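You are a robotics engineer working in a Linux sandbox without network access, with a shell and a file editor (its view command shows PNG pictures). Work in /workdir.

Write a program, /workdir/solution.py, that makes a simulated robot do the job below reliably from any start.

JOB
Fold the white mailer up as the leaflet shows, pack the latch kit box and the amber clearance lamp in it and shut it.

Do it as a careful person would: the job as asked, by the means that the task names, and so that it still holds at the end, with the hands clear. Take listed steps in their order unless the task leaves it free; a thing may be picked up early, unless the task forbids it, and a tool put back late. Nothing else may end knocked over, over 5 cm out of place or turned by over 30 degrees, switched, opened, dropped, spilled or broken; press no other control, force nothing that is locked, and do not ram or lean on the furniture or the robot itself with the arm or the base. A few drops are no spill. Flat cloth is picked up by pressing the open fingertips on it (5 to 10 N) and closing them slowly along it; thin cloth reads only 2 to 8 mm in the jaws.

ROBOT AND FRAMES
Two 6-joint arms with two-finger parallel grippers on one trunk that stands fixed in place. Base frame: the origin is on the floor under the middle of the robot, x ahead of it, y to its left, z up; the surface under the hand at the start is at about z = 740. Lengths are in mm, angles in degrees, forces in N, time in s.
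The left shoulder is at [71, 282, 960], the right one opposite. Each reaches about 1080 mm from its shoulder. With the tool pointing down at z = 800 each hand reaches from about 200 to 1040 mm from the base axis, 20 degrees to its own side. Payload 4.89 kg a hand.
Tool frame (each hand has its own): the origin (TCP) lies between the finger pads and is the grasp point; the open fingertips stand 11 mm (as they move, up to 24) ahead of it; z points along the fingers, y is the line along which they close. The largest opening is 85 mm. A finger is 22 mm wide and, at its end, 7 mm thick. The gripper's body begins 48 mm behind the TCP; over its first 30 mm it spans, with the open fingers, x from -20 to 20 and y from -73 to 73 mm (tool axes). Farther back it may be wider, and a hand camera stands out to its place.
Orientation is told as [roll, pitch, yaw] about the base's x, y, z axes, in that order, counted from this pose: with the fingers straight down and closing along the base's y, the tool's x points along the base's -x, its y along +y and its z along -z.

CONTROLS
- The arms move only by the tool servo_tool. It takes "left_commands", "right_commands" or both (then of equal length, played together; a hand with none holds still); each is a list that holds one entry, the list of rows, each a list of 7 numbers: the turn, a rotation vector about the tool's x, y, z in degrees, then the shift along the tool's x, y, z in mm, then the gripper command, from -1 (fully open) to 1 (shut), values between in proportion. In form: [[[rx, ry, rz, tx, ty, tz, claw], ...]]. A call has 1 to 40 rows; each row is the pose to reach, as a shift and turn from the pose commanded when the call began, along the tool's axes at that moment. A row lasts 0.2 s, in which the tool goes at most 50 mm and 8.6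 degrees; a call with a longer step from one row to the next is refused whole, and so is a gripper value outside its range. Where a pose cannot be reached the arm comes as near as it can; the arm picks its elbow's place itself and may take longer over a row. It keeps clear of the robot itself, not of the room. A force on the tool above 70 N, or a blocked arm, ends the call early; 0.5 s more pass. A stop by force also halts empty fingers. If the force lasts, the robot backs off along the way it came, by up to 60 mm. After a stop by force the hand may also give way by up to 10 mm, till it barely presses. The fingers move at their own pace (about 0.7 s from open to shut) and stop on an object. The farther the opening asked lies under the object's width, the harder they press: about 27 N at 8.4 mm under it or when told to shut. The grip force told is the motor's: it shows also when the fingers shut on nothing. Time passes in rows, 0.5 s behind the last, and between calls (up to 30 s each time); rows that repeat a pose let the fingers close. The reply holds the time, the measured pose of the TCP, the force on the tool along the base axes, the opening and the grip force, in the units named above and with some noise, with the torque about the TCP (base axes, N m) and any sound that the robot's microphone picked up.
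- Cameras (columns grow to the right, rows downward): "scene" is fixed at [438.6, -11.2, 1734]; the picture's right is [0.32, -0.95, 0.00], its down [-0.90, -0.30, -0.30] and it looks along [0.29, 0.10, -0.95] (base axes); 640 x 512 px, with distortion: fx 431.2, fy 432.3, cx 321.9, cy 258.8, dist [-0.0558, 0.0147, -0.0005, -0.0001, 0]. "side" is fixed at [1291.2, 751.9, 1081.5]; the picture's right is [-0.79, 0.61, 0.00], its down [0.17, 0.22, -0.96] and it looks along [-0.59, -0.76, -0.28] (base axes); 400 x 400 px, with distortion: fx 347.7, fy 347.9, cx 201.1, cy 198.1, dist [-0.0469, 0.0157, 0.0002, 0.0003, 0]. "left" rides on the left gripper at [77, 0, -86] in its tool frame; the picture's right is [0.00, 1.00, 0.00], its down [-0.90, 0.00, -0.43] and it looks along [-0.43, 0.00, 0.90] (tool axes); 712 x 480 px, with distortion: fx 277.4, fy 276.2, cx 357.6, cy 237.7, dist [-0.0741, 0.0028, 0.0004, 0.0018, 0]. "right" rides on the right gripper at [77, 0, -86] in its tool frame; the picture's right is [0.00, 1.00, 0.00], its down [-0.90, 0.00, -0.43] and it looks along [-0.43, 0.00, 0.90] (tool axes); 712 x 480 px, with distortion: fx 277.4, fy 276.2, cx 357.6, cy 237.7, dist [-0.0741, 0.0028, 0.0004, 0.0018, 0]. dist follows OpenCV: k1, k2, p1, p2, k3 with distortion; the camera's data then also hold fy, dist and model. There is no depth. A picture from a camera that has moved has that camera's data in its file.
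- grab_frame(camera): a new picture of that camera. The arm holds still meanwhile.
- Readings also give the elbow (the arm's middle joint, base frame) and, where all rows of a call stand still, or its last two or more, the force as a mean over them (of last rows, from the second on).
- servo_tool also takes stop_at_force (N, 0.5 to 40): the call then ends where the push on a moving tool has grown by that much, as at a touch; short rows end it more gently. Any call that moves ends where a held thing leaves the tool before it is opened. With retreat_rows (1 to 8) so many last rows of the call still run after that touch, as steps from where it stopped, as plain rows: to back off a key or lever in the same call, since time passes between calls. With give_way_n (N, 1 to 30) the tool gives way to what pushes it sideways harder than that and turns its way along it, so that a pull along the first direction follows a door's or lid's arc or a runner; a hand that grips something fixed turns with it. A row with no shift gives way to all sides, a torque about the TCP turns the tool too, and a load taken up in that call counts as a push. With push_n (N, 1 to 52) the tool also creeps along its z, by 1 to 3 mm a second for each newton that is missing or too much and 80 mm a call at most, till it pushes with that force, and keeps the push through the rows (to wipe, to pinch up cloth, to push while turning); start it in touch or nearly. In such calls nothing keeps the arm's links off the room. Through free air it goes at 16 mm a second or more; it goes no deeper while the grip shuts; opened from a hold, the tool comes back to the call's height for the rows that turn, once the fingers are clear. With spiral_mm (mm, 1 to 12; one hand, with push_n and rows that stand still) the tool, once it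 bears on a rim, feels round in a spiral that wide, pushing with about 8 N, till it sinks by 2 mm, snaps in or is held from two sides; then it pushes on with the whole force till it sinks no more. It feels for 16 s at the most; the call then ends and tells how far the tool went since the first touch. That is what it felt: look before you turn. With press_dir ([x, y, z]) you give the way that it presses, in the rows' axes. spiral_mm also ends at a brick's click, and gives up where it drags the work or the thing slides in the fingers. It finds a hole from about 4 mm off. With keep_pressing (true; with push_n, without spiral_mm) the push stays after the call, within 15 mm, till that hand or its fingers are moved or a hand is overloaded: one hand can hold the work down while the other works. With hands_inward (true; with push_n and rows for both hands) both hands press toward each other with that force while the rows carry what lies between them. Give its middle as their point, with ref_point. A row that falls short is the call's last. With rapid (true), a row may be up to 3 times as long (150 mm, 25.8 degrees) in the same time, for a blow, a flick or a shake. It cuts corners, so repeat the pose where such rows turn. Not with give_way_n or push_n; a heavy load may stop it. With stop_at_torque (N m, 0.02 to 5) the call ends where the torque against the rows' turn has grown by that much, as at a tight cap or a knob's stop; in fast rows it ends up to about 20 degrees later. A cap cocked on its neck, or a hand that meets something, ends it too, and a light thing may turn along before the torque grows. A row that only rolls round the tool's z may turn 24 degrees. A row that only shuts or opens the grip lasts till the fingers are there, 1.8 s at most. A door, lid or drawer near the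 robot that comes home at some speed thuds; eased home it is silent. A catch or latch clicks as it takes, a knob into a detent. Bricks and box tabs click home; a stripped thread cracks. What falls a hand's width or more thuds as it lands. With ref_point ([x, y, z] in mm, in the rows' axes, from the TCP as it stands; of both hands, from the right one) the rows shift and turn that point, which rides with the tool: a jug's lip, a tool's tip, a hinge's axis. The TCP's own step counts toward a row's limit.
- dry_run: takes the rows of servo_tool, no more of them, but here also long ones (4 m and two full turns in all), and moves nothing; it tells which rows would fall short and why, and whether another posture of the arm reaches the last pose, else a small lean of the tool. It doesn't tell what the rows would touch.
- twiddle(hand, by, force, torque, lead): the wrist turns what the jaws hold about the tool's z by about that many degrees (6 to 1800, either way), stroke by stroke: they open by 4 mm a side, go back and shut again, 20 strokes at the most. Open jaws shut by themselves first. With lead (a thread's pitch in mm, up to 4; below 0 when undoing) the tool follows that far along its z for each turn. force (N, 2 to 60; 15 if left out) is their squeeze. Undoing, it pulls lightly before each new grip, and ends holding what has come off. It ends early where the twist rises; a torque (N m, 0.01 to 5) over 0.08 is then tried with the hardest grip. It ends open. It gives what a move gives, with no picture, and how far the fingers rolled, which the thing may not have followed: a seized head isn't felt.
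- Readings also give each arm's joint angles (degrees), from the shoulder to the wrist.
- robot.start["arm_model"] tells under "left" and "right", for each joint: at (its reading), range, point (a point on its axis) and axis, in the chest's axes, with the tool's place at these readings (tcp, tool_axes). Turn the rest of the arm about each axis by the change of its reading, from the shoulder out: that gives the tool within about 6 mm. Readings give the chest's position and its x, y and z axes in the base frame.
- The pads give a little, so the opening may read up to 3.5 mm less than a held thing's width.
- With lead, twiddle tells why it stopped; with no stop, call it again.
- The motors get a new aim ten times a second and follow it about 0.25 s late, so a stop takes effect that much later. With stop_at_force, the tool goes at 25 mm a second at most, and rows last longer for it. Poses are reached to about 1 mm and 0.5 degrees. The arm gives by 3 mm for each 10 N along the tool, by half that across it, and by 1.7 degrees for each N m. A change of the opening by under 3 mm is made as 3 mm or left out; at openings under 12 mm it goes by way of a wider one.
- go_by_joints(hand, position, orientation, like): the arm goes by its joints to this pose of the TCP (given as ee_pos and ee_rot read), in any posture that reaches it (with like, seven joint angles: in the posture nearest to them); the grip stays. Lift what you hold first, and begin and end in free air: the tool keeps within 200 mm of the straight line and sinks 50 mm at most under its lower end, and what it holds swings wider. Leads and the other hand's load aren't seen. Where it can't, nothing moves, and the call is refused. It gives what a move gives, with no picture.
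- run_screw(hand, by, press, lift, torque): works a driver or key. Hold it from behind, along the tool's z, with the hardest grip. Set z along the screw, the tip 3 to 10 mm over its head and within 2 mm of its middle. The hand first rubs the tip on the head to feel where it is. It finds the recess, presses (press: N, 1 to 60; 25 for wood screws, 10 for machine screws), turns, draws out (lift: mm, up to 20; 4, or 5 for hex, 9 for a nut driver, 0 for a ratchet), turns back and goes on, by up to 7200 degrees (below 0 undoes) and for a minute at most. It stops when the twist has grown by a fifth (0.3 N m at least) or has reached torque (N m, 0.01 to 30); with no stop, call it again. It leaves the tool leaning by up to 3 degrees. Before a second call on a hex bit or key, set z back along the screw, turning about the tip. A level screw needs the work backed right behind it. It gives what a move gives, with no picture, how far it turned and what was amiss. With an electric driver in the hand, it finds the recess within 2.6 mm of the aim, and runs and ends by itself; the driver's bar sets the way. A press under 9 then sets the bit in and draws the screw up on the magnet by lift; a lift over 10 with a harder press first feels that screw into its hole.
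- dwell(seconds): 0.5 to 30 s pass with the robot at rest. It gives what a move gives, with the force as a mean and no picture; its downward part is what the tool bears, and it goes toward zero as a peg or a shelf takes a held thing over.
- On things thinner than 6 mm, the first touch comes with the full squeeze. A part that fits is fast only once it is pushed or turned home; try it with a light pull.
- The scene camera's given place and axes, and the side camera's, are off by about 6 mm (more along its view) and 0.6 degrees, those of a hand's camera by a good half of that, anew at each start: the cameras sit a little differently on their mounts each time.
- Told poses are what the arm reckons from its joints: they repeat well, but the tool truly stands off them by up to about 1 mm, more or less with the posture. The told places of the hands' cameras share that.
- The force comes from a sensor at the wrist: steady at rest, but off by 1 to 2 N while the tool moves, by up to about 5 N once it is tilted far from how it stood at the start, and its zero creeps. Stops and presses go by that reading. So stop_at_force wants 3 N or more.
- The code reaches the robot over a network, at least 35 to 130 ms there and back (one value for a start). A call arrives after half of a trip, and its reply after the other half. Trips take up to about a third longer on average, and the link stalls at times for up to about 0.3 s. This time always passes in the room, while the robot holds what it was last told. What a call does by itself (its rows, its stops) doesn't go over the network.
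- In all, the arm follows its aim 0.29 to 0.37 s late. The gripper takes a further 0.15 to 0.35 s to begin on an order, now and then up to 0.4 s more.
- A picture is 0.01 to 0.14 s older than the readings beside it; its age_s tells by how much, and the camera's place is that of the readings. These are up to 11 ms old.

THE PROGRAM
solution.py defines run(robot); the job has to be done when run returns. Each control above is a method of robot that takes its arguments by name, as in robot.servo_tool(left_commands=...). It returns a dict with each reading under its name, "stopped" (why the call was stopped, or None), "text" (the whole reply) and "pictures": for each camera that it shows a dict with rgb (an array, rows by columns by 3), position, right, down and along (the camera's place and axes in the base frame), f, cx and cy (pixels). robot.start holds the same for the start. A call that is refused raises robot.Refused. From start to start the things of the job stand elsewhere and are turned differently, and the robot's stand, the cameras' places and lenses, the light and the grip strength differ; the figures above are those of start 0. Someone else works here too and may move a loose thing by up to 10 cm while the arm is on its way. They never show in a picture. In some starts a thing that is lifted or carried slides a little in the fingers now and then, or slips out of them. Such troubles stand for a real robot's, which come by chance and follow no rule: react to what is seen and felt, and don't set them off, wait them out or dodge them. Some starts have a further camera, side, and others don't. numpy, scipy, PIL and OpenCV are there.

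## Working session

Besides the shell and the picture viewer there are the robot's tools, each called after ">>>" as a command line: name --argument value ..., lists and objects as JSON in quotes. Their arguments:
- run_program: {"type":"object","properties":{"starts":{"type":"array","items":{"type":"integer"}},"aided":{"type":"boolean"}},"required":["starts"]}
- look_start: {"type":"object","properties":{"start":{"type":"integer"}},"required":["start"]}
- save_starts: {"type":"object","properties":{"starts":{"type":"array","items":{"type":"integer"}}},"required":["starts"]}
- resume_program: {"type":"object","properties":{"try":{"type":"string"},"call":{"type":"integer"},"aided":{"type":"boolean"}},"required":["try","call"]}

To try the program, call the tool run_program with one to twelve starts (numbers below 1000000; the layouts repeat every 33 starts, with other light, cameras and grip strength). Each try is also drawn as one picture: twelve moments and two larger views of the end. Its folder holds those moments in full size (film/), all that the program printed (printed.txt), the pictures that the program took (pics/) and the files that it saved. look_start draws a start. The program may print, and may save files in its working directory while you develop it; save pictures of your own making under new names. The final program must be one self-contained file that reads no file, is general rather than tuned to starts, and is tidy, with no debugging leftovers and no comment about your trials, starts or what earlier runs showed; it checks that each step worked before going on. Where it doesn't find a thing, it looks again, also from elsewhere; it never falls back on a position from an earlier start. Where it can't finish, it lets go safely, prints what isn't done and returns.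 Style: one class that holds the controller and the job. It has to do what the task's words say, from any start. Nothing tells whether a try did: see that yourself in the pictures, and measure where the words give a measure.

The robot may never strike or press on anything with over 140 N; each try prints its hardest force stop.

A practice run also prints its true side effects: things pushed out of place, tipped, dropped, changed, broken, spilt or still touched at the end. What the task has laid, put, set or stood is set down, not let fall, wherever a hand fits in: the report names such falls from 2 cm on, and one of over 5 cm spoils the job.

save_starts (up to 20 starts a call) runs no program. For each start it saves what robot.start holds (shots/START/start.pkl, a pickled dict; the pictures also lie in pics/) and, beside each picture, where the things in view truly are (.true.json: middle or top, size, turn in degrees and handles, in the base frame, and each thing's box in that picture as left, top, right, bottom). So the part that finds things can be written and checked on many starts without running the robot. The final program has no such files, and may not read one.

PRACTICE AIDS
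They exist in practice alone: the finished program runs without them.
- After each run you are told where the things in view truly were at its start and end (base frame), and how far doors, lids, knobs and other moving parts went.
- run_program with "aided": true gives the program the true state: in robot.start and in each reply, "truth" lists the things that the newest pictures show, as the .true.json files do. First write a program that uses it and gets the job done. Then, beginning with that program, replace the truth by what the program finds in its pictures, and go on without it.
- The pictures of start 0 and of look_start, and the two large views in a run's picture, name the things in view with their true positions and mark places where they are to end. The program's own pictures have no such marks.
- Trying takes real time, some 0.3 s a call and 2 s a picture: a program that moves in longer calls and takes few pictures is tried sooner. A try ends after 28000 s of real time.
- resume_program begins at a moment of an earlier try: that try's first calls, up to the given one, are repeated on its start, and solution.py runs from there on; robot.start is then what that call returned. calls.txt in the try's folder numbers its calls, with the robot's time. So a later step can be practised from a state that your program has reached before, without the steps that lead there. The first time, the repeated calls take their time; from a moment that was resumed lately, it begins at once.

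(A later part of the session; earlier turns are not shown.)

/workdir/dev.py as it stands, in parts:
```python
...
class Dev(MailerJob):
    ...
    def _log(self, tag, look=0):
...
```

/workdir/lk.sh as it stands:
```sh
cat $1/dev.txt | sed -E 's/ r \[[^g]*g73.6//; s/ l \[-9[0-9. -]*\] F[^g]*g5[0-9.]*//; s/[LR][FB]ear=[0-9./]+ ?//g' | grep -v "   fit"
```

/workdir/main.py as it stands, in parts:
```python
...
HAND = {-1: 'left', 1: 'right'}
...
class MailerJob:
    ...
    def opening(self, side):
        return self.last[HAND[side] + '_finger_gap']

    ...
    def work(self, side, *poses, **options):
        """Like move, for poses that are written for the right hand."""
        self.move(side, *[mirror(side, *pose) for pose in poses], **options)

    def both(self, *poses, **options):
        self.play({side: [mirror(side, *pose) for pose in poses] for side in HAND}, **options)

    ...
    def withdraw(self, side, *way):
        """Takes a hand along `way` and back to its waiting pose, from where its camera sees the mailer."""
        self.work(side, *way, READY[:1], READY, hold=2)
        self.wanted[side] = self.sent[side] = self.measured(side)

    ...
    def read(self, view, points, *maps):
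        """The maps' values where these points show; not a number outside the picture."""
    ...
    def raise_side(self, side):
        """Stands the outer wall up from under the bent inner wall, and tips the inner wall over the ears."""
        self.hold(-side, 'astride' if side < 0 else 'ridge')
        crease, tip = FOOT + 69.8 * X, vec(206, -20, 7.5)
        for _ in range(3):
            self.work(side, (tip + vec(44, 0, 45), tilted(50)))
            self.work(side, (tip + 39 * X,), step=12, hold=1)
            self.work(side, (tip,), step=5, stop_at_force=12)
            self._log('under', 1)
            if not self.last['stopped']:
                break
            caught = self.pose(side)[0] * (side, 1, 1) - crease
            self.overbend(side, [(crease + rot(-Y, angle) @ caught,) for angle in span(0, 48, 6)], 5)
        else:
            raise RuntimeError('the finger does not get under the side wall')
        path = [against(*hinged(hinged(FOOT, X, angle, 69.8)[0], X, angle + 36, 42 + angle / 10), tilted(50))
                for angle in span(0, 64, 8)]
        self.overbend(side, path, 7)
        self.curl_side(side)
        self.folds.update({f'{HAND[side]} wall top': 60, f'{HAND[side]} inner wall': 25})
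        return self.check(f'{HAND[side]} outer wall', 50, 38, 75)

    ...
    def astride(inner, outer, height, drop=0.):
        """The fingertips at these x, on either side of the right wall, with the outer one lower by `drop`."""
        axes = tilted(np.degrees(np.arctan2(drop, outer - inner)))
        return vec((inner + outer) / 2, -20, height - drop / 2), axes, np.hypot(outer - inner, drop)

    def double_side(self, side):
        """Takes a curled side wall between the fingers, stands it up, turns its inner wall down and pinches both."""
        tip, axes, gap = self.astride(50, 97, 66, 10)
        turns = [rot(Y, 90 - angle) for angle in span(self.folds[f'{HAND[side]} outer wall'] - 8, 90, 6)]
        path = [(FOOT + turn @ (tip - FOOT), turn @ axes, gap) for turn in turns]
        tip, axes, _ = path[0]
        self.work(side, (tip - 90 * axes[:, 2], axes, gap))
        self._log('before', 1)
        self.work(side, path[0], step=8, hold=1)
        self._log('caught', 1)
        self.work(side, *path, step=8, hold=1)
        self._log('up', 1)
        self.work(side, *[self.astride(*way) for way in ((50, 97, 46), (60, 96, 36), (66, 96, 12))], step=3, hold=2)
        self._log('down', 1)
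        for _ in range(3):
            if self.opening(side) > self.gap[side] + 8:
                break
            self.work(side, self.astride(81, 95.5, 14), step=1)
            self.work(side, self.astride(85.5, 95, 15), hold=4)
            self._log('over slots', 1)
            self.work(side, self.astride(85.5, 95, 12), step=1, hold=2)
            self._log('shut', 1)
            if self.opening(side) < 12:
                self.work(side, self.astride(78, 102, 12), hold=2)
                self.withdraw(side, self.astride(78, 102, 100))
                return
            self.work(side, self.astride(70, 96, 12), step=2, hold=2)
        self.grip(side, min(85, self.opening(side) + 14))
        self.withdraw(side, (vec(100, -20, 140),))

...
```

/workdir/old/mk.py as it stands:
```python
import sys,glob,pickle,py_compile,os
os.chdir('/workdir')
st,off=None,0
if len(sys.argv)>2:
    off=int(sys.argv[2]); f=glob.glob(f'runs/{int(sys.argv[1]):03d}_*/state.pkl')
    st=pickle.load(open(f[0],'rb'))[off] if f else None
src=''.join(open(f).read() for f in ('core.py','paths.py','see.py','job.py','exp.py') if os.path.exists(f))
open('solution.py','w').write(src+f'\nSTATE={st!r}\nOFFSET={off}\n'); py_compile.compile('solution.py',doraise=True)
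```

>>> resume_program --try "096_start5089" --call 325 --aided true

```text
start 5089: the program ran to its end; ended at 601 s after 38 calls; force stops 0; side effects: ml box is still touched; ml box right side is still touched; picture: runs/097_start5089/film.png
truly, at the start (base frame, mm): white mailer middle [740.0, 164.0, 741.0], turned -124.0 degrees; latch kit box middle [979.0, 327.0, 749.0], turned -140.0 degrees; white mailer inside top [744.0, 162.0, 743.0], turned -124.0 degrees; amber clearance lamp middle [540.0, -88.0, 749.0], turned -98.0 degrees; white mailer right inner wall middle [633.0, 2.0, 741.0], turned to 0.0 degrees (shut 90.0, open 0.0); white mailer right wall top middle [652.0, 31.0, 741.0], turned to 0.0 degrees (shut 90.0, open 0.0); white mailer right outer wall middle [671.0, 60.0, 741.0], turned to -0.0 degrees (shut 90.0, open 0.0); white mailer right front ear middle [607.0, 116.0, 741.0], turned to -0.0 degrees (shut 90.0, open 0.0); white mailer right back ear middle [747.0, 23.0, 741.0], turned to 0.0 degrees (shut 90.0, open 0.0); white mailer right lid wing middle [823.0, -17.0, 741.0], turned to 0.0 degrees (shut 90.0, open 0.0); brown bullet plug middle [656.0, -372.0, 746.0], turned 45.0 degrees; brown bullet plug middle [634.0, -395.0, 746.0], turned 45.0 degrees; white mailer front wall middle [669.0, 211.0, 741.0], turned to 0.0 degrees (shut 90.0, open 0.0); green bullet plug middle [617.0, -411.0, 746.0], turned 45.0 degrees; white mailer left front ear middle [733.0, 305.0, 741.0], turned to -0.0 degrees (shut 90.0, open 0.0); white mailer back wall middle [812.0, 117.0, 741.0], turned to -0.0 degrees (shut 90.0, open 0.0)
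truly, at the end (base frame, mm): white mailer middle [659.0, 3.0, 741.0], turned -105.0 degrees; latch kit box middle [979.0, 327.0, 749.0], turned -140.0 degrees; amber clearance lamp middle [405.0, -113.0, 749.0], turned -138.0 degrees; white mailer left front ear middle [653.0, 98.0, 772.0], turned to 89.5 degrees (shut 90.0, open 0.0); white mailer right front ear middle [606.0, -77.0, 772.0], turned to 86.9 degrees (shut 90.0, open 0.0); white mailer left inner wall middle [682.0, 86.0, 775.0], turned to 102.5 degrees (shut 90.0, open 0.0); white mailer left outer wall middle [683.0, 93.0, 773.0], turned to 89.7 degrees (shut 90.0, open 0.0); white mailer left wall top middle [683.0, 90.0, 805.0], turned to 76.7 degrees (shut 90.0, open 0.0); white mailer right outer wall middle [627.0, -118.0, 741.0], turned to -0.0 degrees (shut 90.0, open 0.0); white mailer right back ear middle [664.0, -92.0, 771.0], turned to 89.1 degrees (shut 90.0, open 0.0); white mailer left back ear middle [711.0, 82.0, 771.0], turned to 89.5 degrees (shut 90.0, open 0.0); white mailer right wall top middle [617.0, -152.0, 741.0], turned to 0.5 degrees (shut 90.0, open 0.0); white mailer front wall middle [606.0, 17.0, 773.0], turned to 89.0 degrees (shut 90.0, open 0.0); white mailer right inner wall middle [609.0, -185.0, 742.0], turned to 0.0 degrees (shut 90.0, open 0.0); white mailer left lid wing middle [745.0, 88.0, 857.0], turned to 1.2 degrees (shut 90.0, open 0.0); white mailer back wall middle [711.0, -11.0, 773.0], turned to 91.0 degrees (shut 90.0, open 0.0)
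truly, parts that move: white mailer right inner wall turns from 90 (shut) to 0 (open) degrees: 0 at the start, 0 to 0 on the way, 0 at the end; white mailer right wall top turns from 90 (shut) to 0 (open) degrees: 0 at the start, 0 to 0.5 on the way, 0.5 at the end; white mailer right outer wall turns from 90 (shut) to 0 (open) degrees: -0 at the start, -0 to 0.7 on the way, -0 at the end; white mailer right front ear turns from 90 (shut) to 0 (open) degrees: -0 at the start, -0 to 87 on the way, 86.9 at the end; white mailer right back ear turns from 90 (shut) to 0 (open) degrees: 0 at the start, 0 to 89.2 on the way, 89.1 at the end; white mailer right lid wing turns from 90 (shut) to 0 (open) degrees: 0 at the start, 0 to 1.2 on the way, 1.1 at the end; white mailer front wall turns from 90 (shut) to 0 (open) degrees: 0 at the start, 0 to 90.1 on the way, 89 at the end; white mailer left front ear turns from 90 (shut) to 0 (open) degrees: -0 at the start, -0 to 89.5 on the way, 89.5 at the end
```

```bash
cd /workdir && cat $(ls -d runs/* | tail -1)/dev.txt
```

```text
down       tab 62.87 3.12 [89.9 98.6 59.9 89.5 89.5 89.1 91.1] [-80.1 -20.4  12.8] [ 1.1 -0.4  1.6] 29.2 clicks 0
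pinch      tab 87.04 1.98 [ 90.   69.8 110.3  89.5  89.5  89.1  91. ] [-90.2 -20.8  18. ] [-0.2 -2.1 -4.1] 9.2 clicks 0
23.2
17         tab 87.02 1.94 [ 90.   70.2 109.9  89.5  89.5  89.1  91. ] [-90.4 -20.3  16.7] [-1.4 -1.6 -2.9] 9.2 clicks 0
15         tab 87.01 1.91 [ 90.   70.4 109.7  89.5  89.5  89.1  91. ] [-90.4 -20.6  15.8] [-0.7  0.8  2.7] 9.2 clicks 0
13         tab 87.01 1.90 [ 90.   70.5 109.6  89.5  89.5  89.1  91. ] [-90.5 -20.8  15.8] [-0.7  0.6  6.3] 9.2 clicks 0
11         tab 87.00 1.89 [ 90.   70.6 109.5  89.5  89.5  89.1  91. ] [-90.5 -20.7  15.8] [-1.  -0.2 10. ] 9.2 clicks 0
9          tab 86.99 1.85 [ 90.   71.  109.1  89.5  89.5  89.   91. ] [-90.5 -20.7  15.7] [-1.  -2.8 14.3] 9.2 clicks 0
7          tab 87.04 1.66 [ 90.   72.6 107.6  89.5  89.5  89.   91. ] [-90.5 -20.7  15.6] [-1.5 -3.2 18.2] 9.2 clicks 0
5          tab 87.06 1.32 [ 90.   75.6 104.7  89.5  89.5  89.   91. ] [-90.4 -20.5  15.2] [-3.9 -4.4 22.3] 9.6 clicks 0
eased      tab 86.92 1.23 [ 89.8  76.5 103.7  89.5  89.5  89.   91. ] [-90.4 -20.5  15.1] [-1.3  1.1  1.7] 9.6 clicks 0
open       tab 85.78 1.23 [ 89.7  76.7 102.5  89.5  89.5  89.   91. ] [-89.7 -20.7  15.3] [-0.2  0.  -0.2] 24.4 clicks 0
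```

```bash
cd /workdir && python3 - <<'E'
s=open('main.py').read()
a=s.index("            self.work(side, self.astride(81, 95.5, 14), step=1)"); b=s.index("            self.work(side, self.astride(70, 96, 12), step=2, hold=2)")
s=s[:a]+'''            self.work(side, self.astride(81, 95.5, 18), step=1)
            self.work(side, self.astride(86.4, 94.6, 20), hold=4)
            self._log('shut', 1)
            if self.opening(side) < 12:
                self.work(side, self.astride(86.4, 94.6, 7), step=1.5, hold=2)
                self._log('dragged', 1)
                self.work(side, self.astride(78, 102, 7), hold=2)
                self.withdraw(side, self.astride(78, 102, 100))
                return
'''+s[b:]
s=s.replace('''        """Takes a curled side wall between the fingers, stands it up, turns its inner wall down and pinches both."""''','''        """Takes a curled side wall between the fingers, stands it up and turns its inner wall down.

        A light pinch brings the tabs over their slots, and wiping down the wall draws them in.
        """''')
s=s.replace("{f'{HAND[side]} wall top': 60, f'{HAND[side]} inner wall': 25}","{f'{HAND[side]} wall top': 45, f'{HAND[side]} inner wall': 25}")
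open('main.py','w').write(s)
E
python3 mk.py 96 "lock the left" to="lock the right" look tries=2
```

```text
resume 096_start5089 325 lock the left wall
```

>>> resume_program --try "096_start5089" --call 325 --aided true

```text
start 5089: the program ran to its end; ended at 784 s after 197 calls; force stops 0; side effects: ml box left side is still touched; ml box left roll is still touched; picture: runs/098_start5089/film.png
truly, at the start (base frame, mm): white mailer middle [740.0, 164.0, 741.0], turned -124.0 degrees; latch kit box middle [979.0, 327.0, 749.0], turned -140.0 degrees; white mailer inside top [744.0, 162.0, 743.0], turned -124.0 degrees; amber clearance lamp middle [540.0, -88.0, 749.0], turned -98.0 degrees; white mailer right inner wall middle [633.0, 2.0, 741.0], turned to 0.0 degrees (shut 90.0, open 0.0); white mailer right wall top middle [652.0, 31.0, 741.0], turned to 0.0 degrees (shut 90.0, open 0.0); white mailer right outer wall middle [671.0, 60.0, 741.0], turned to -0.0 degrees (shut 90.0, open 0.0); white mailer right front ear middle [607.0, 116.0, 741.0], turned to -0.0 degrees (shut 90.0, open 0.0); white mailer right back ear middle [747.0, 23.0, 741.0], turned to 0.0 degrees (shut 90.0, open 0.0); white mailer right lid wing middle [823.0, -17.0, 741.0], turned to 0.0 degrees (shut 90.0, open 0.0); brown bullet plug middle [656.0, -372.0, 746.0], turned 45.0 degrees; brown bullet plug middle [634.0, -395.0, 746.0], turned 45.0 degrees; white mailer front wall middle [669.0, 211.0, 741.0], turned to 0.0 degrees (shut 90.0, open 0.0); green bullet plug middle [617.0, -411.0, 746.0], turned 45.0 degrees; white mailer left front ear middle [733.0, 305.0, 741.0], turned to -0.0 degrees (shut 90.0, open 0.0); white mailer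 back wall middle [812.0, 117.0, 741.0], turned to -0.0 degrees (shut 90.0, open 0.0)
truly, at the end (base frame, mm): white mailer middle [661.0, 1.0, 741.0], turned -105.0 degrees; latch kit box middle [979.0, 327.0, 749.0], turned -140.0 degrees; white mailer inside top [665.0, 0.0, 743.0], turned -105.0 degrees; amber clearance lamp middle [405.0, -113.0, 749.0], turned -138.0 degrees; white mailer left wall top middle [685.0, 87.0, 804.0], turned to 93.5 degrees (shut 90.0, open 0.0); white mailer left outer wall middle [686.0, 91.0, 773.0], turned to 90.4 degrees (shut 90.0, open 0.0); white mailer left inner wall middle [684.0, 84.0, 773.0], turned to 85.8 degrees (shut 90.0, open 0.0); white mailer left lid wing middle [749.0, 87.0, 856.0], turned to 1.1 degrees (shut 90.0, open 0.0); white mailer front wall middle [609.0, 16.0, 773.0], turned to 89.3 degrees (shut 90.0, open 0.0); white mailer back wall middle [713.0, -13.0, 773.0], turned to 90.6 degrees (shut 90.0, open 0.0); white mailer lid middle [722.0, -15.0, 856.0], turned to -10.7 degrees (shut 90.0, open 0.0); white mailer right lid wing middle [694.0, -117.0, 856.0], turned to 0.9 degrees (shut 90.0, open 0.0); white mailer right wall top middle [638.0, -86.0, 804.0], turned to 93.0 degrees (shut 90.0, open 0.0); white mailer right front ear middle [608.0, -78.0, 772.0], turned to 89.5 degrees (shut 90.0, open 0.0); white mailer tuck flap middle [735.0, -19.0, 935.0], turned to -0.0 degrees (shut 90.0, open 0.0); white mailer right outer wall middle [637.0, -89.0, 773.0], turned to 89.6 degrees (shut 90.0, open 0.0)
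truly, parts that move: white mailer right inner wall turns from 90 (shut) to 0 (open) degrees: 0 at the start, 0 to 107.6 on the way, 86.2 at the end; white mailer right wall top turns from 90 (shut) to 0 (open) degrees: 0 at the start, 0 to 98.9 on the way, 93 at the end; white mailer right outer wall turns from 90 (shut) to 0 (open) degrees: -0 at the start, -0 to 90.4 on the way, 89.6 at the end; white mailer right front ear turns from 90 (shut) to 0 (open) degrees: -0 at the start, -0 to 90 on the way, 89.5 at the end; white mailer right back ear turns from 90 (shut) to 0 (open) degrees: 0 at the start, 0 to 90 on the way, 90 at the end; white mailer right lid wing turns from 90 (shut) to 0 (open) degrees: 0 at the start, 0 to 1.1 on the way, 0.9 at the end; white mailer front wall turns from 90 (shut) to 0 (open) degrees: 0 at the start, 0 to 89.3 on the way, 89.3 at the end; white mailer left front ear turns from 90 (shut) to 0 (open) degrees: -0 at the start, -0 to 89.5 on the way, 89.5 at the end
The mailer is folded, packed and shut.
```

```bash
cd /workdir && sh lk.sh $(ls -d runs/* | tail -1)
```

```text
== lock the left wall #325 t=565
   before l [-204.7  -28.    99.3] F[ 0.2 -0.5  1.8] g48.1 LWtop=42.9/56 
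   caught l [-125.3  -20.2   55.6] F[-0.5 -0.3  2.6] g48.1 LIwall=28.3/23 LOwall=52.0/49 LWtop=53.1/56 
   up l [-73.7 -20.3  61.5] F[-0.7  0.3  0.9] g48.1 LIwall=32.6/23 LOwall=90.0/49 LWtop=61.1/56 
   down l [-80.8 -20.3  12.9] F[0.6 0.4 1.7] g30.0 LIwall=60.2/23 LOwall=89.0/49 LWtop=98.1/56 
   shut l [-90.4 -20.4  18.6] F[ 2.1 -1.5 -3.5] g9.6 LIwall=108.6/23 LOwall=89.9/49 LWtop=71.5/56 
   ** heard: click, click
   dragged l [-90.5 -19.7  10.2] F[-0.7  0.4  6.2] g9.6 LIwall=100.2/23 LOwall=89.7/49 LWtop=80.2/56 
   scan left outer wall: 92.0 lead 26 true None LIwall=99.1/87 LWtop=80.2/93 
   home l [-86.5 -19.6  64.6] F[ 1.5 -4.6 22.9] g0.0 
   scan left outer wall: 89.5 lead 27 true None 
== bend the right wall #381 t=614
   !! stopped in row 3 (right hand): the held thing left the tool; the commanded pose is now the measured one
   held l [-15.  -15.5   2.7] F[-1.9 -5.5 26.3] g0.0 
   edge -1.1 0.3 0.0
   edge l [-15.2 -15.5   2.7] F[-1.8 -2.8 25.7] g0.0 r [230.3  -0.2   1. ] F[ 9.4 -0.1  0. ] g0.0 
   arc l [-15.4 -15.5   2.8] F[-1.9 -2.3 25.8] g0.0 r [195.4  -0.   55.8] F[3.  0.8 1.1] g0.0 
   scan right inner wall: 22.5 lead 42 true 22.4 
== raise the right wall #416 t=663
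   held 
   under r [205.7 -20.3   7.3] F[1.3 0.1 0.8] g0.0 RIwall=25.3/22 ROwall=2.6/0
   over r [120.7 -20.4 112.5] F[ 1.9 -0.3  1. ] g0.0 RIwall=37.2/22 ROwall=59.0/0 RWtop=7.4/0
   outer r [ 98.3 -20.7  56.1] F[ 2.3  0.6 -0.3] g0.0 ROwall=90.3/0
   over r [ 78.1 -20.1  62.6] F[-0.   0.1  5. ] g0.0 RIwall=33.0/22 ROwall=87.6/0 RWtop=91.7/0
   top r [ 95.5 -20.6  76.5] F[0.6 0.1 1.2] g0.0 RIwall=27.3/22 ROwall=59.1/0 RWtop=67.5/0
   scan right outer wall: 47.5 lead 62 true None RWtop=53.4/45
== lock the right wall #466 t=731
   before r [204.7 -28.3  98.1] F[ 1.2 -0.3  1.8] g48.1 RIwall=23.6/27 RWtop=53.4/50
   caught r [125.7 -20.8  55.3] F[ 1.4 -0.8  1.3] g48.1 RWtop=61.1/50
   up r [ 73.7 -19.8  61.1] F[ 0.2 -0.3  1.1] g48.5 ROwall=89.1/48 RWtop=67.7/50
   down r [ 81.1 -20.8  12.1] F[ 1.9 -0.7  1. ] g30.7 RIwall=58.6/27 ROwall=90.3/48 RWtop=98.9/50
   shut r [ 92.  -19.9  18.8] F[ 5.4 -0.6 -2.7] g9.6 RIwall=107.6/27 ROwall=89.9/48 RWtop=72.5/50
   ** heard: click, click
   dragged r [ 92.3 -19.2  10.1] F[9.  0.4 8.8] g9.2 RIwall=100.3/27 ROwall=90.4/48 RWtop=80.0/50
   scan right outer wall: 87.0 lead 52 true 89.6 RWtop=80.0/93
   home r [ 86.7 -19.3  66. ] F[ 0.7 -1.9 23. ] g0.0 
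   scan right outer wall: 87.0 lead 44 true 89.6 
The mailer is folded, packed and shut.
== END #522 t=782
```

```bash
cd /workdir && ls && wc -l main.py && cat mk.py && sed -n 1,330p main.py
```

```text
__pycache__
base.py
bench.py
box.txt
brief.sh
dev.py
edge.pkl
edge.py
fake.py
geo.py
goals.pkl
kin.py
leaf.pkl
leaf.py
lib.py
lk.sh
main.py
main_048.py
mk.py
mk.sh
model.py
mont.py
old
pics
prof.py
resid.py
rolls.py
runs
scan2.py
scans.py
shots
show.py
solution.py
spots.pkl
st.py
st2.py
start0
sweep.py
t1.py
t10.py
t11.py
t12.py
t13.py
t2.py
t3.py
t4.py
t5.py
t6.py
t7.py
t8.py
t9.py
v
x1.py
x2.py
x3.py
x4.py
x5.py
x6.py
x7.py
x8.py
x_base.py
x_edge.py
x_far.py
x_lock.py
x_near.py
x_see.py
zoom.py
1272 main.py
"""mk.py [run[/start] step-prefix] [to=step-prefix] [look] [tries=N] | final"""
import sys,glob,pickle,py_compile,os,re
os.chdir('/workdir')
src=open('main.py').read()
if 'final' in sys.argv:
    src=''.join(l for l in src.splitlines(True) if not l.lstrip().startswith('self._'))
    assert 'self._' not in src
else:
    ns={}; exec(src,ns)
    class R: start=pickle.load(open('shots/0/start.pkl','rb'))
    names=[s[0] for s in ns['MailerJob'](R).plan()]
    full=lambda p:[n for n in names if n.startswith(p)][0]
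    a=[x for x in sys.argv[1:] if '=' not in x and x not in('look','lenient','-v')]; kw=dict(x.split('=') for x in sys.argv[1:] if '=' in x)
    st,off,first=None,0,None
    if a:
        r,_,n=a[0].partition('/'); d=glob.glob(f'runs/{int(r):03d}_*{n and "start"+n}')[0]; S=pickle.load(open(d+'/state.pkl','rb'))
        first=full(a[1]); off,_,st=S[first] if first in S else S['END']
        print('resume',d[5:],off,first)
    src+=open('dev.py').read()+(open(kw['x']).read() if 'x' in kw else '')+f'\nSTATE={st!r}\nOFFSET={off}\nFIRST={first!r}\nLAST={full(kw["to"]) if "to" in kw else None!r}\nLOOK={"look" in sys.argv}\nLENIENT={"lenient" in sys.argv}\nVERBOSE={"-v" in sys.argv}\nTRIES={kw.get("tries",9)}\n'
open('solution.py','w').write(src); py_compile.compile('solution.py',doraise=True)
"""Folds the white mailer up, packs the latch kit box and the amber clearance lamp in it and shuts it.

Places are given in the mailer's frame: the origin is on the bench under the middle of its floor, x runs to its right,
y towards its lid, z up. A pose is (middle of the fingertips, tool axes, opening). Poses are written for the right
hand (side 1) and mirrored for the left (side -1). Folded card springs back, so every crease is overbent and held.
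"""
import re

import cv2
import numpy as np
from scipy.spatial.transform import Rotation

X, Y, Z = np.eye(3)
HAND = {-1: 'left', 1: 'right'}
END = {-1: 'front', 1: 'back'}
HALF_CARD = 1.4
PAD = np.array([(x, y, z) for x in (-11, 11) for y, z in ((-6.5, 0), (6.5, 0), (-12.5, -6.5), (12.5, -6.5))])

# Each thing: the side that takes it, its width, the size and the heights of its coloured part, the x at which it is
# set down in the mailer and at which it ends, where it rises on its way in, and where it may wait on the bench.
KIT, LAMP = 'latch kit box', 'amber clearance lamp'
THINGS = {KIT: dict(side=-1, width=48, size=(85, 48), heights=(0, 18), slot=-18, berth=-42,
                    gate=(-225, -20), aside=(-290, 130)),
          LAMP: dict(side=1, width=36, size=(82, 29), heights=(8, 17), slot=24, berth=24,
                     gate=(130, -150), aside=(170, -205))}


def vec(*parts):
    return np.array(parts, float)


def unit(v):
    return v / np.linalg.norm(v, axis=-1, keepdims=True)


def sin(degrees):
    return np.sin(np.radians(degrees))


def cos(degrees):
    return np.cos(np.radians(degrees))


def rot(axis, degrees):
    return Rotation.from_rotvec(axis * degrees, degrees=True).as_matrix()


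def span(first, last, step):
    return np.linspace(first, last, int(np.ceil(abs(last - first) / step)) + 1)


def lean(tilt, heading=0.):
    """The direction `tilt` off upright, towards `heading` (0 right, 90 back)."""
    return vec(sin(tilt) * cos(heading), sin(tilt) * sin(heading), cos(tilt))


def aim(wrist, camera):
    """Tool axes with the wrist lying towards `wrist` and the hand's camera towards `camera`."""
    z = -unit(wrist)
    x = unit(camera - z * (camera @ z))
    return np.column_stack([x, np.cross(z, x), z])


def tilted(tilt):
    """Tool axes for work on the right wall: leaning outward by `tilt`, and a little away from the lid."""
    return rot(X, 5) @ aim(lean(tilt), -Y)


def mirror(side, tip=None, axes=None, gap=None):
    """A pose of the right hand, carried over to the given side; what is left out stays as it is."""
    flip = np.diag([side, 1., 1.])
    return None if tip is None else flip @ tip, None if axes is None else flip @ axes @ np.diag([1., side, 1.]), gap


def ahead(gap):
    """How far the fingertips stand ahead of the TCP at this opening."""
    return np.sqrt(57.5 ** 2 - (gap / 2 - 5.5) ** 2) - 33.2


def sag(axes, gap=0.):
    """How far the lowest corner of the pads lies under the middle of the fingertips."""
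    return -np.min((PAD + np.sign(PAD) * (0, gap / 2, 0)) @ axes[2])


def hinged(pivot, out, angle, radius):
    """The point at `radius` on a panel that lay flat towards `out` and is raised by `angle`, and its outer normal."""
    return pivot + radius * (cos(angle) * out + sin(angle) * Z), sin(angle) * out - cos(angle) * Z


def against(point, normal, axes):
    """The pose in which the shut fingers touch the face of a panel whose middle plane holds `point`."""
    return point + normal * (HALF_CARD + np.max(-PAD @ axes.T @ normal)), axes


def draw_panels():
    """The blank's panels, parents first: parent, a point of the crease, the crease's axis, outline."""
    def whole(half):
        return half + [(-x, y) for x, y in half[::-1]]

    def tall(half):
        return half + [(x, -y) for x, y in half[::-1]]

    panels = {
        'floor': (None, 0 * X, X, whole([(93.4, -54), (93.4, 54)])),
        'front wall': ('floor', -54 * Y, -X,
                       whole([(4, -107.8), (8, -110.7), (10.5, -117.5), (90, -117.5), (90, -54)])),
        'back wall': ('floor', 54 * Y, X, whole([(90, 54), (90, 117)])),
        'lid': ('back wall', 117 * Y, X, whole([(82, 117), (82, 221.5)])),
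        'tuck flap': ('lid', 221.5 * Y, X, whole([(78, 221.5), (78, 258), (75, 269), (67, 277), (56, 280)]))}
    ear = [(90, 58), (140.5, 58), (140.7, 100), (116.5, 113.5), (90, 115.6)]
    for side, hand in HAND.items():
        for name, parent, outline in (
                ('front ear', 'front wall', [(x, -y) for x, y in ear]),
                ('back ear', 'back wall', ear),
                ('outer wall', 'floor', tall([(93.4, 56), (156.3, 56)])),
                ('wall top', f'{hand} outer wall', tall([(156.3, 52), (163.2, 52)])),
                ('inner wall', f'{hand} wall top',
                 tall([(163.2, 52), (225, 48.5), (225, 39), (227.9, 39), (227.9, 18), (225, 18)])),
                ('wing', 'lid', [(82, 119.5), (100, 124.5), (117.3, 138), (137, 164.3), (137, 197), (82, 216.5)])):
            panels[f'{hand} {name}'] = parent, side * outline[0][0] * X, -side * Y, [(side * x, y) for x, y in outline]
    return panels


PANELS = draw_panels()
NAMES = list(PANELS)
LOCKED = {'outer wall': 89.6, 'wall top': 92.7, 'inner wall': 86.7, 'front ear': 89.5, 'back ear': 89.5}
FOOT = vec(93.4, -20, HALF_CARD)
READY = vec(190, -60, 150), aim(lean(15), -Y), 0.
PEEK = vec(190, 0, 180), aim(lean(45), Z), 0.
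ALOFT = vec(200, 40, 190), aim(lean(60), Z), 0.
UPRIGHT = tilted(0)
PACKING = aim(lean(20, -90), -Y)

# In the base frame: the bench's middle, and where the hands are out of the scene camera's way or overlook the bench.
BENCH = vec(770, 100, 0)
CLEAR = {-1: vec(450, 480, 1000), 1: vec(400, -380, 1000)}
LOOKOUTS = {-1: vec(800, 400, 1040), 1: vec(540, -170, 1040)}

# Ways to keep the mailer still: the spot that is pressed, tool axes, opening, force, its slant, and the way in.
HOLDS = {'back wall': (vec(40, 88, 2.8), aim(lean(35), Z), 0, 25, 0, vec(0, 0, 60)),
         'floor': (vec(45, -16, 2.8), aim(lean(45), Z), 0, 35, 0, vec(0, -30, 45)),
         'side flap': (vec(185, 0, 2.8), aim(lean(28), Z), 66, 30, 0, vec(0, -25, 45)),
         'astride': (vec(90, -18, 2.8), UPRIGHT, 70, 30, 0, vec(0, 0, 90)),
         'inside': (vec(15, -16, 2.8), UPRIGHT, 0, 30, 0, vec(0, 0, 100)),
         'ridge': (vec(97, -14, 61), aim(lean(25), X), 50, 25, 13, vec(30, -10, 35))}


class MailerJob:
    def __init__(self, robot):
        self.robot, self.last = robot, robot.start
        self.origin, self.yaw = vec(700, 0, 740), -90.
        self.wanted = {side: self.measured(side) for side in HAND}
        self.sent = dict(self.wanted)
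        self.gap = {side: min(85., self.opening(side)) for side in HAND}
        self.folds = dict.fromkeys(PANELS, 0.)
        self.locked = set()
        self.mounts = {camera: np.zeros(6) for camera in ('left', 'right', 'scene')}
        self.holding = self.carrying = self.goal = None
        self.calibrated = self.troubled = False
        self.fetched = set()
        self.clicks = 0
        self.chart_blank()

    # ---------------------------------------------------------------- moving and feeling

    @property
    def axes(self):
        return rot(Z, self.yaw)

    def local(self, point):
        return (point - self.origin) @ self.axes

    def measured(self, side):
        """The TCP and the tool axes in the base frame."""
        turn = Rotation.from_euler('xyz', self.last[HAND[side] + '_ee_rot'], degrees=True).as_matrix()
        return vec(*self.last[HAND[side] + '_ee_pos']), turn @ np.diag([-1., 1., -1.])

    def opening(self, side):
        return self.last[HAND[side] + '_finger_gap']

    def force(self, side):
        return vec(*self.last[HAND[side] + '_force']) @ self.axes

    def pose(self, side, measured=False):
        tcp, axes = self.measured(side) if measured else self.wanted[side]
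        return self.local(tcp + axes[:, 2] * ahead(self.gap[side])), self.axes.T @ axes, self.gap[side]

    def to_base(self, tip, axes, gap):
        axes = self.axes @ axes
        return self.origin + self.axes @ tip - axes[:, 2] * ahead(gap), axes, gap

    def row(self, side, tcp, axes, gap):
        start, start_axes = self.sent[side]
        turn = Rotation.from_matrix(start_axes.T @ axes).as_rotvec(degrees=True)
        return [*turn.tolist(), *((tcp - start) @ start_axes).tolist(), float(np.clip(1 - gap / 42.5, -1, 1))]

    def divide(self, paths, step):
        """Cuts equally long lists of poses, one for each side, into rows that the arms can follow."""
        now = {side: self.pose(side) for side in paths}
        rows = []
        for targets in zip(*paths.values()):
            legs, count = {}, 1
            for side, target in zip(paths, targets):
                old = now[side]
                new = now[side] = [a if b is None else b for a, b in zip(old, (*target, None, None))]
                swing = Rotation.from_matrix(old[1].T @ new[1]).as_rotvec(degrees=True)
                way, angle = np.linalg.norm(new[0] - old[0]), np.linalg.norm(swing)
                count = max(count, way / step, (way + angle / 2) / 42, angle / 7)
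                legs[side] = old, new[0] - old[0], swing, new[2] - old[2]
            count = int(np.ceil(count - 1e-6))
            rows += [{side: self.to_base(tip + k * shift, axes @ rot(swing, k), gap + k * change)
                      for side, ((tip, axes, gap), shift, swing, change) in legs.items()}
                     for k in np.arange(1, count + 1) / count]
        return rows

    def play(self, paths, step=40., hold=0, **options):
        """Runs the hands through their poses. A stop takes the push off an idle hand, which is then put on again."""
        rows = self.divide(paths, step)
        rows += rows[-1:] * hold
        while rows:
            idle = {side: (*self.wanted[side], self.gap[side]) for side in HAND
                    if self.wanted[side] is not self.sent[side]}
            part = [{**idle, **row} for row in rows[:40]]
            self.last = self.robot.servo_tool(**options, **{
                HAND[side] + '_commands': [[self.row(side, *row[side]) for row in part]] for side in part[0]})
            self.clicks += len(re.findall('click', ' '.join(re.findall('heard:.*', self.last['text']))))
            stop = self.last['stopped']
            self._reply()
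            if not stop:
                for side, (tcp, axes, self.gap[side]) in part[-1].items():
                    self.wanted[side] = self.sent[side] = tcp, axes
                short = [side for side in HAND if f'{HAND[side]} hand out of reach' in self.last['text']]
                for side in short:
                    self.wanted[side] = self.sent[side] = self.measured(side)
                if short:
                    raise RuntimeError('a pose is out of reach')
                rows = rows[40:]
                continue
            self.sent = {side: self.measured(side) for side in HAND}
            number = re.search(r'row (\d+)', stop)
            part = part[:int(number[1])] if number else part
            for side in paths:
                self.wanted[side], self.gap[side] = self.sent[side], part[-1][side][2]
            if 'as was asked' in stop:
                return
            if self.carrying or 'left the tool' not in stop:
                raise RuntimeError(stop)
            off = [sum(np.linalg.norm(row[side][0] - self.sent[side][0])
                       + 200 * np.linalg.norm(row[side][1] - self.sent[side][1]) for side in paths) for row in part]
            nearest = len(off) - 1 - int(np.argmin(off[::-1]))
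            rows = rows[nearest:nearest + 1] * 3 + rows[nearest + 1:]

    def move(self, side, *poses, **options):
        self.play({side: poses}, **options)

    def work(self, side, *poses, **options):
        """Like move, for poses that are written for the right hand."""
        self.move(side, *[mirror(side, *pose) for pose in poses], **options)

    def both(self, *poses, **options):
        self.play({side: [mirror(side, *pose) for pose in poses] for side in HAND}, **options)

    def shift(self, side, by, **options):
        self.move(side, (self.pose(side)[0] + by,), **options)

    def grip(self, side, gap):
        self.move(side, (None, None, gap), hold=4)

    def feel_to(self, side, tip, newtons=8., slack=4.):
        """Goes slowly to `tip` and stops at a touch, which may come at most `slack` early."""
        self.move(side, (tip,), step=5, stop_at_force=newtons)
        if np.linalg.norm(self.pose(side)[0] - tip) > slack:
            raise RuntimeError(f'something is in the way of the {HAND[side]} hand')

    def press(self, side, newtons, way=-Z, first=3., feel=2., limit=18.):
        """Leans on what lies just ahead with about this force, and tells whether the force was reached."""
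        self.shift(side, 0 * way, hold=2)
        zero, push, depth, gone = self.force(side), 0., first, 0.
        while push < 0.85 * newtons and gone < limit:
            self.shift(side, way * depth, step=1.5, hold=2)
            push, gone = (zero - self.force(side)) @ way, gone + depth
            depth = feel if push < 3 else np.clip((newtons - push) / 4.5, 0.7, 5.)
        return push > 0.7 * newtons

    def reaches(self, side, *poses):
        reply = self.robot.dry_run(**{HAND[side] + '_commands': [[self.row(side, *self.to_base(*p)) for p in poses]]})
        return 'fall short' not in reply['text']

    def withdraw(self, side, *way):
        """Takes a hand along `way` and back to its waiting pose, from where its camera sees the mailer."""
        self.work(side, *way, READY[:1], READY, hold=2)
        self.wanted[side] = self.sent[side] = self.measured(side)

    def stand(self, spots):
        self.play({side: [(self.local(spot), aim(Z, -X @ self.axes), 0)] for side, spot in spots.items()}, hold=2)

    def hold(self, side, how):
        """Has one hand keep the mailer still and the other wait, and finds the mailer again."""
        if self.holding == (side, how):
            return
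        self.release()
        spot, axes, gap, newtons, slant, way_in = HOLDS[how]
        tip = spot + Z * sag(axes, gap)
        self.work(side, (None, axes, gap), (tip + way_in,), hold=2)
        self.locate()
        self.work(side, (tip + way_in,), (tip + Z * min(way_in[2], 30),))
        self.holding = side, how
        self.work(side, (tip + Z,), step=8)
        if not self.press(side, newtons, -lean(side * slant)):
            raise RuntimeError(f'the {HAND[side]} hand finds nothing to hold down')
        self._log('held')
        self.locate()

    def release(self):
        if self.holding:
            (side, _), self.holding = self.holding, None
            x, y, z = self.pose(side)[0]
            self.withdraw(side, (vec(x * side, y, max(z + 30, 95)),))

    def put_back(self):
        """Sets what is still between the fingers down on the bench beside the mailer."""
        thing = self.carrying
        if thing:
            side, gate = THINGS[thing]['side'], THINGS[thing]['gate']
            x, y, z = self.pose(side)[0]
            if self.opening(side) > self.gap[side] + 5:
                if z > 40 or max(abs(x), abs(y)) < 60:
                    self.move(side, (vec(x, y, max(z, 95)),), (vec(*gate, 95),), (vec(*gate, 40),), step=20)
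                self.set_down(thing, self.pose(side)[0] * (1, 1, 0) + 7 * Z, 22)
```

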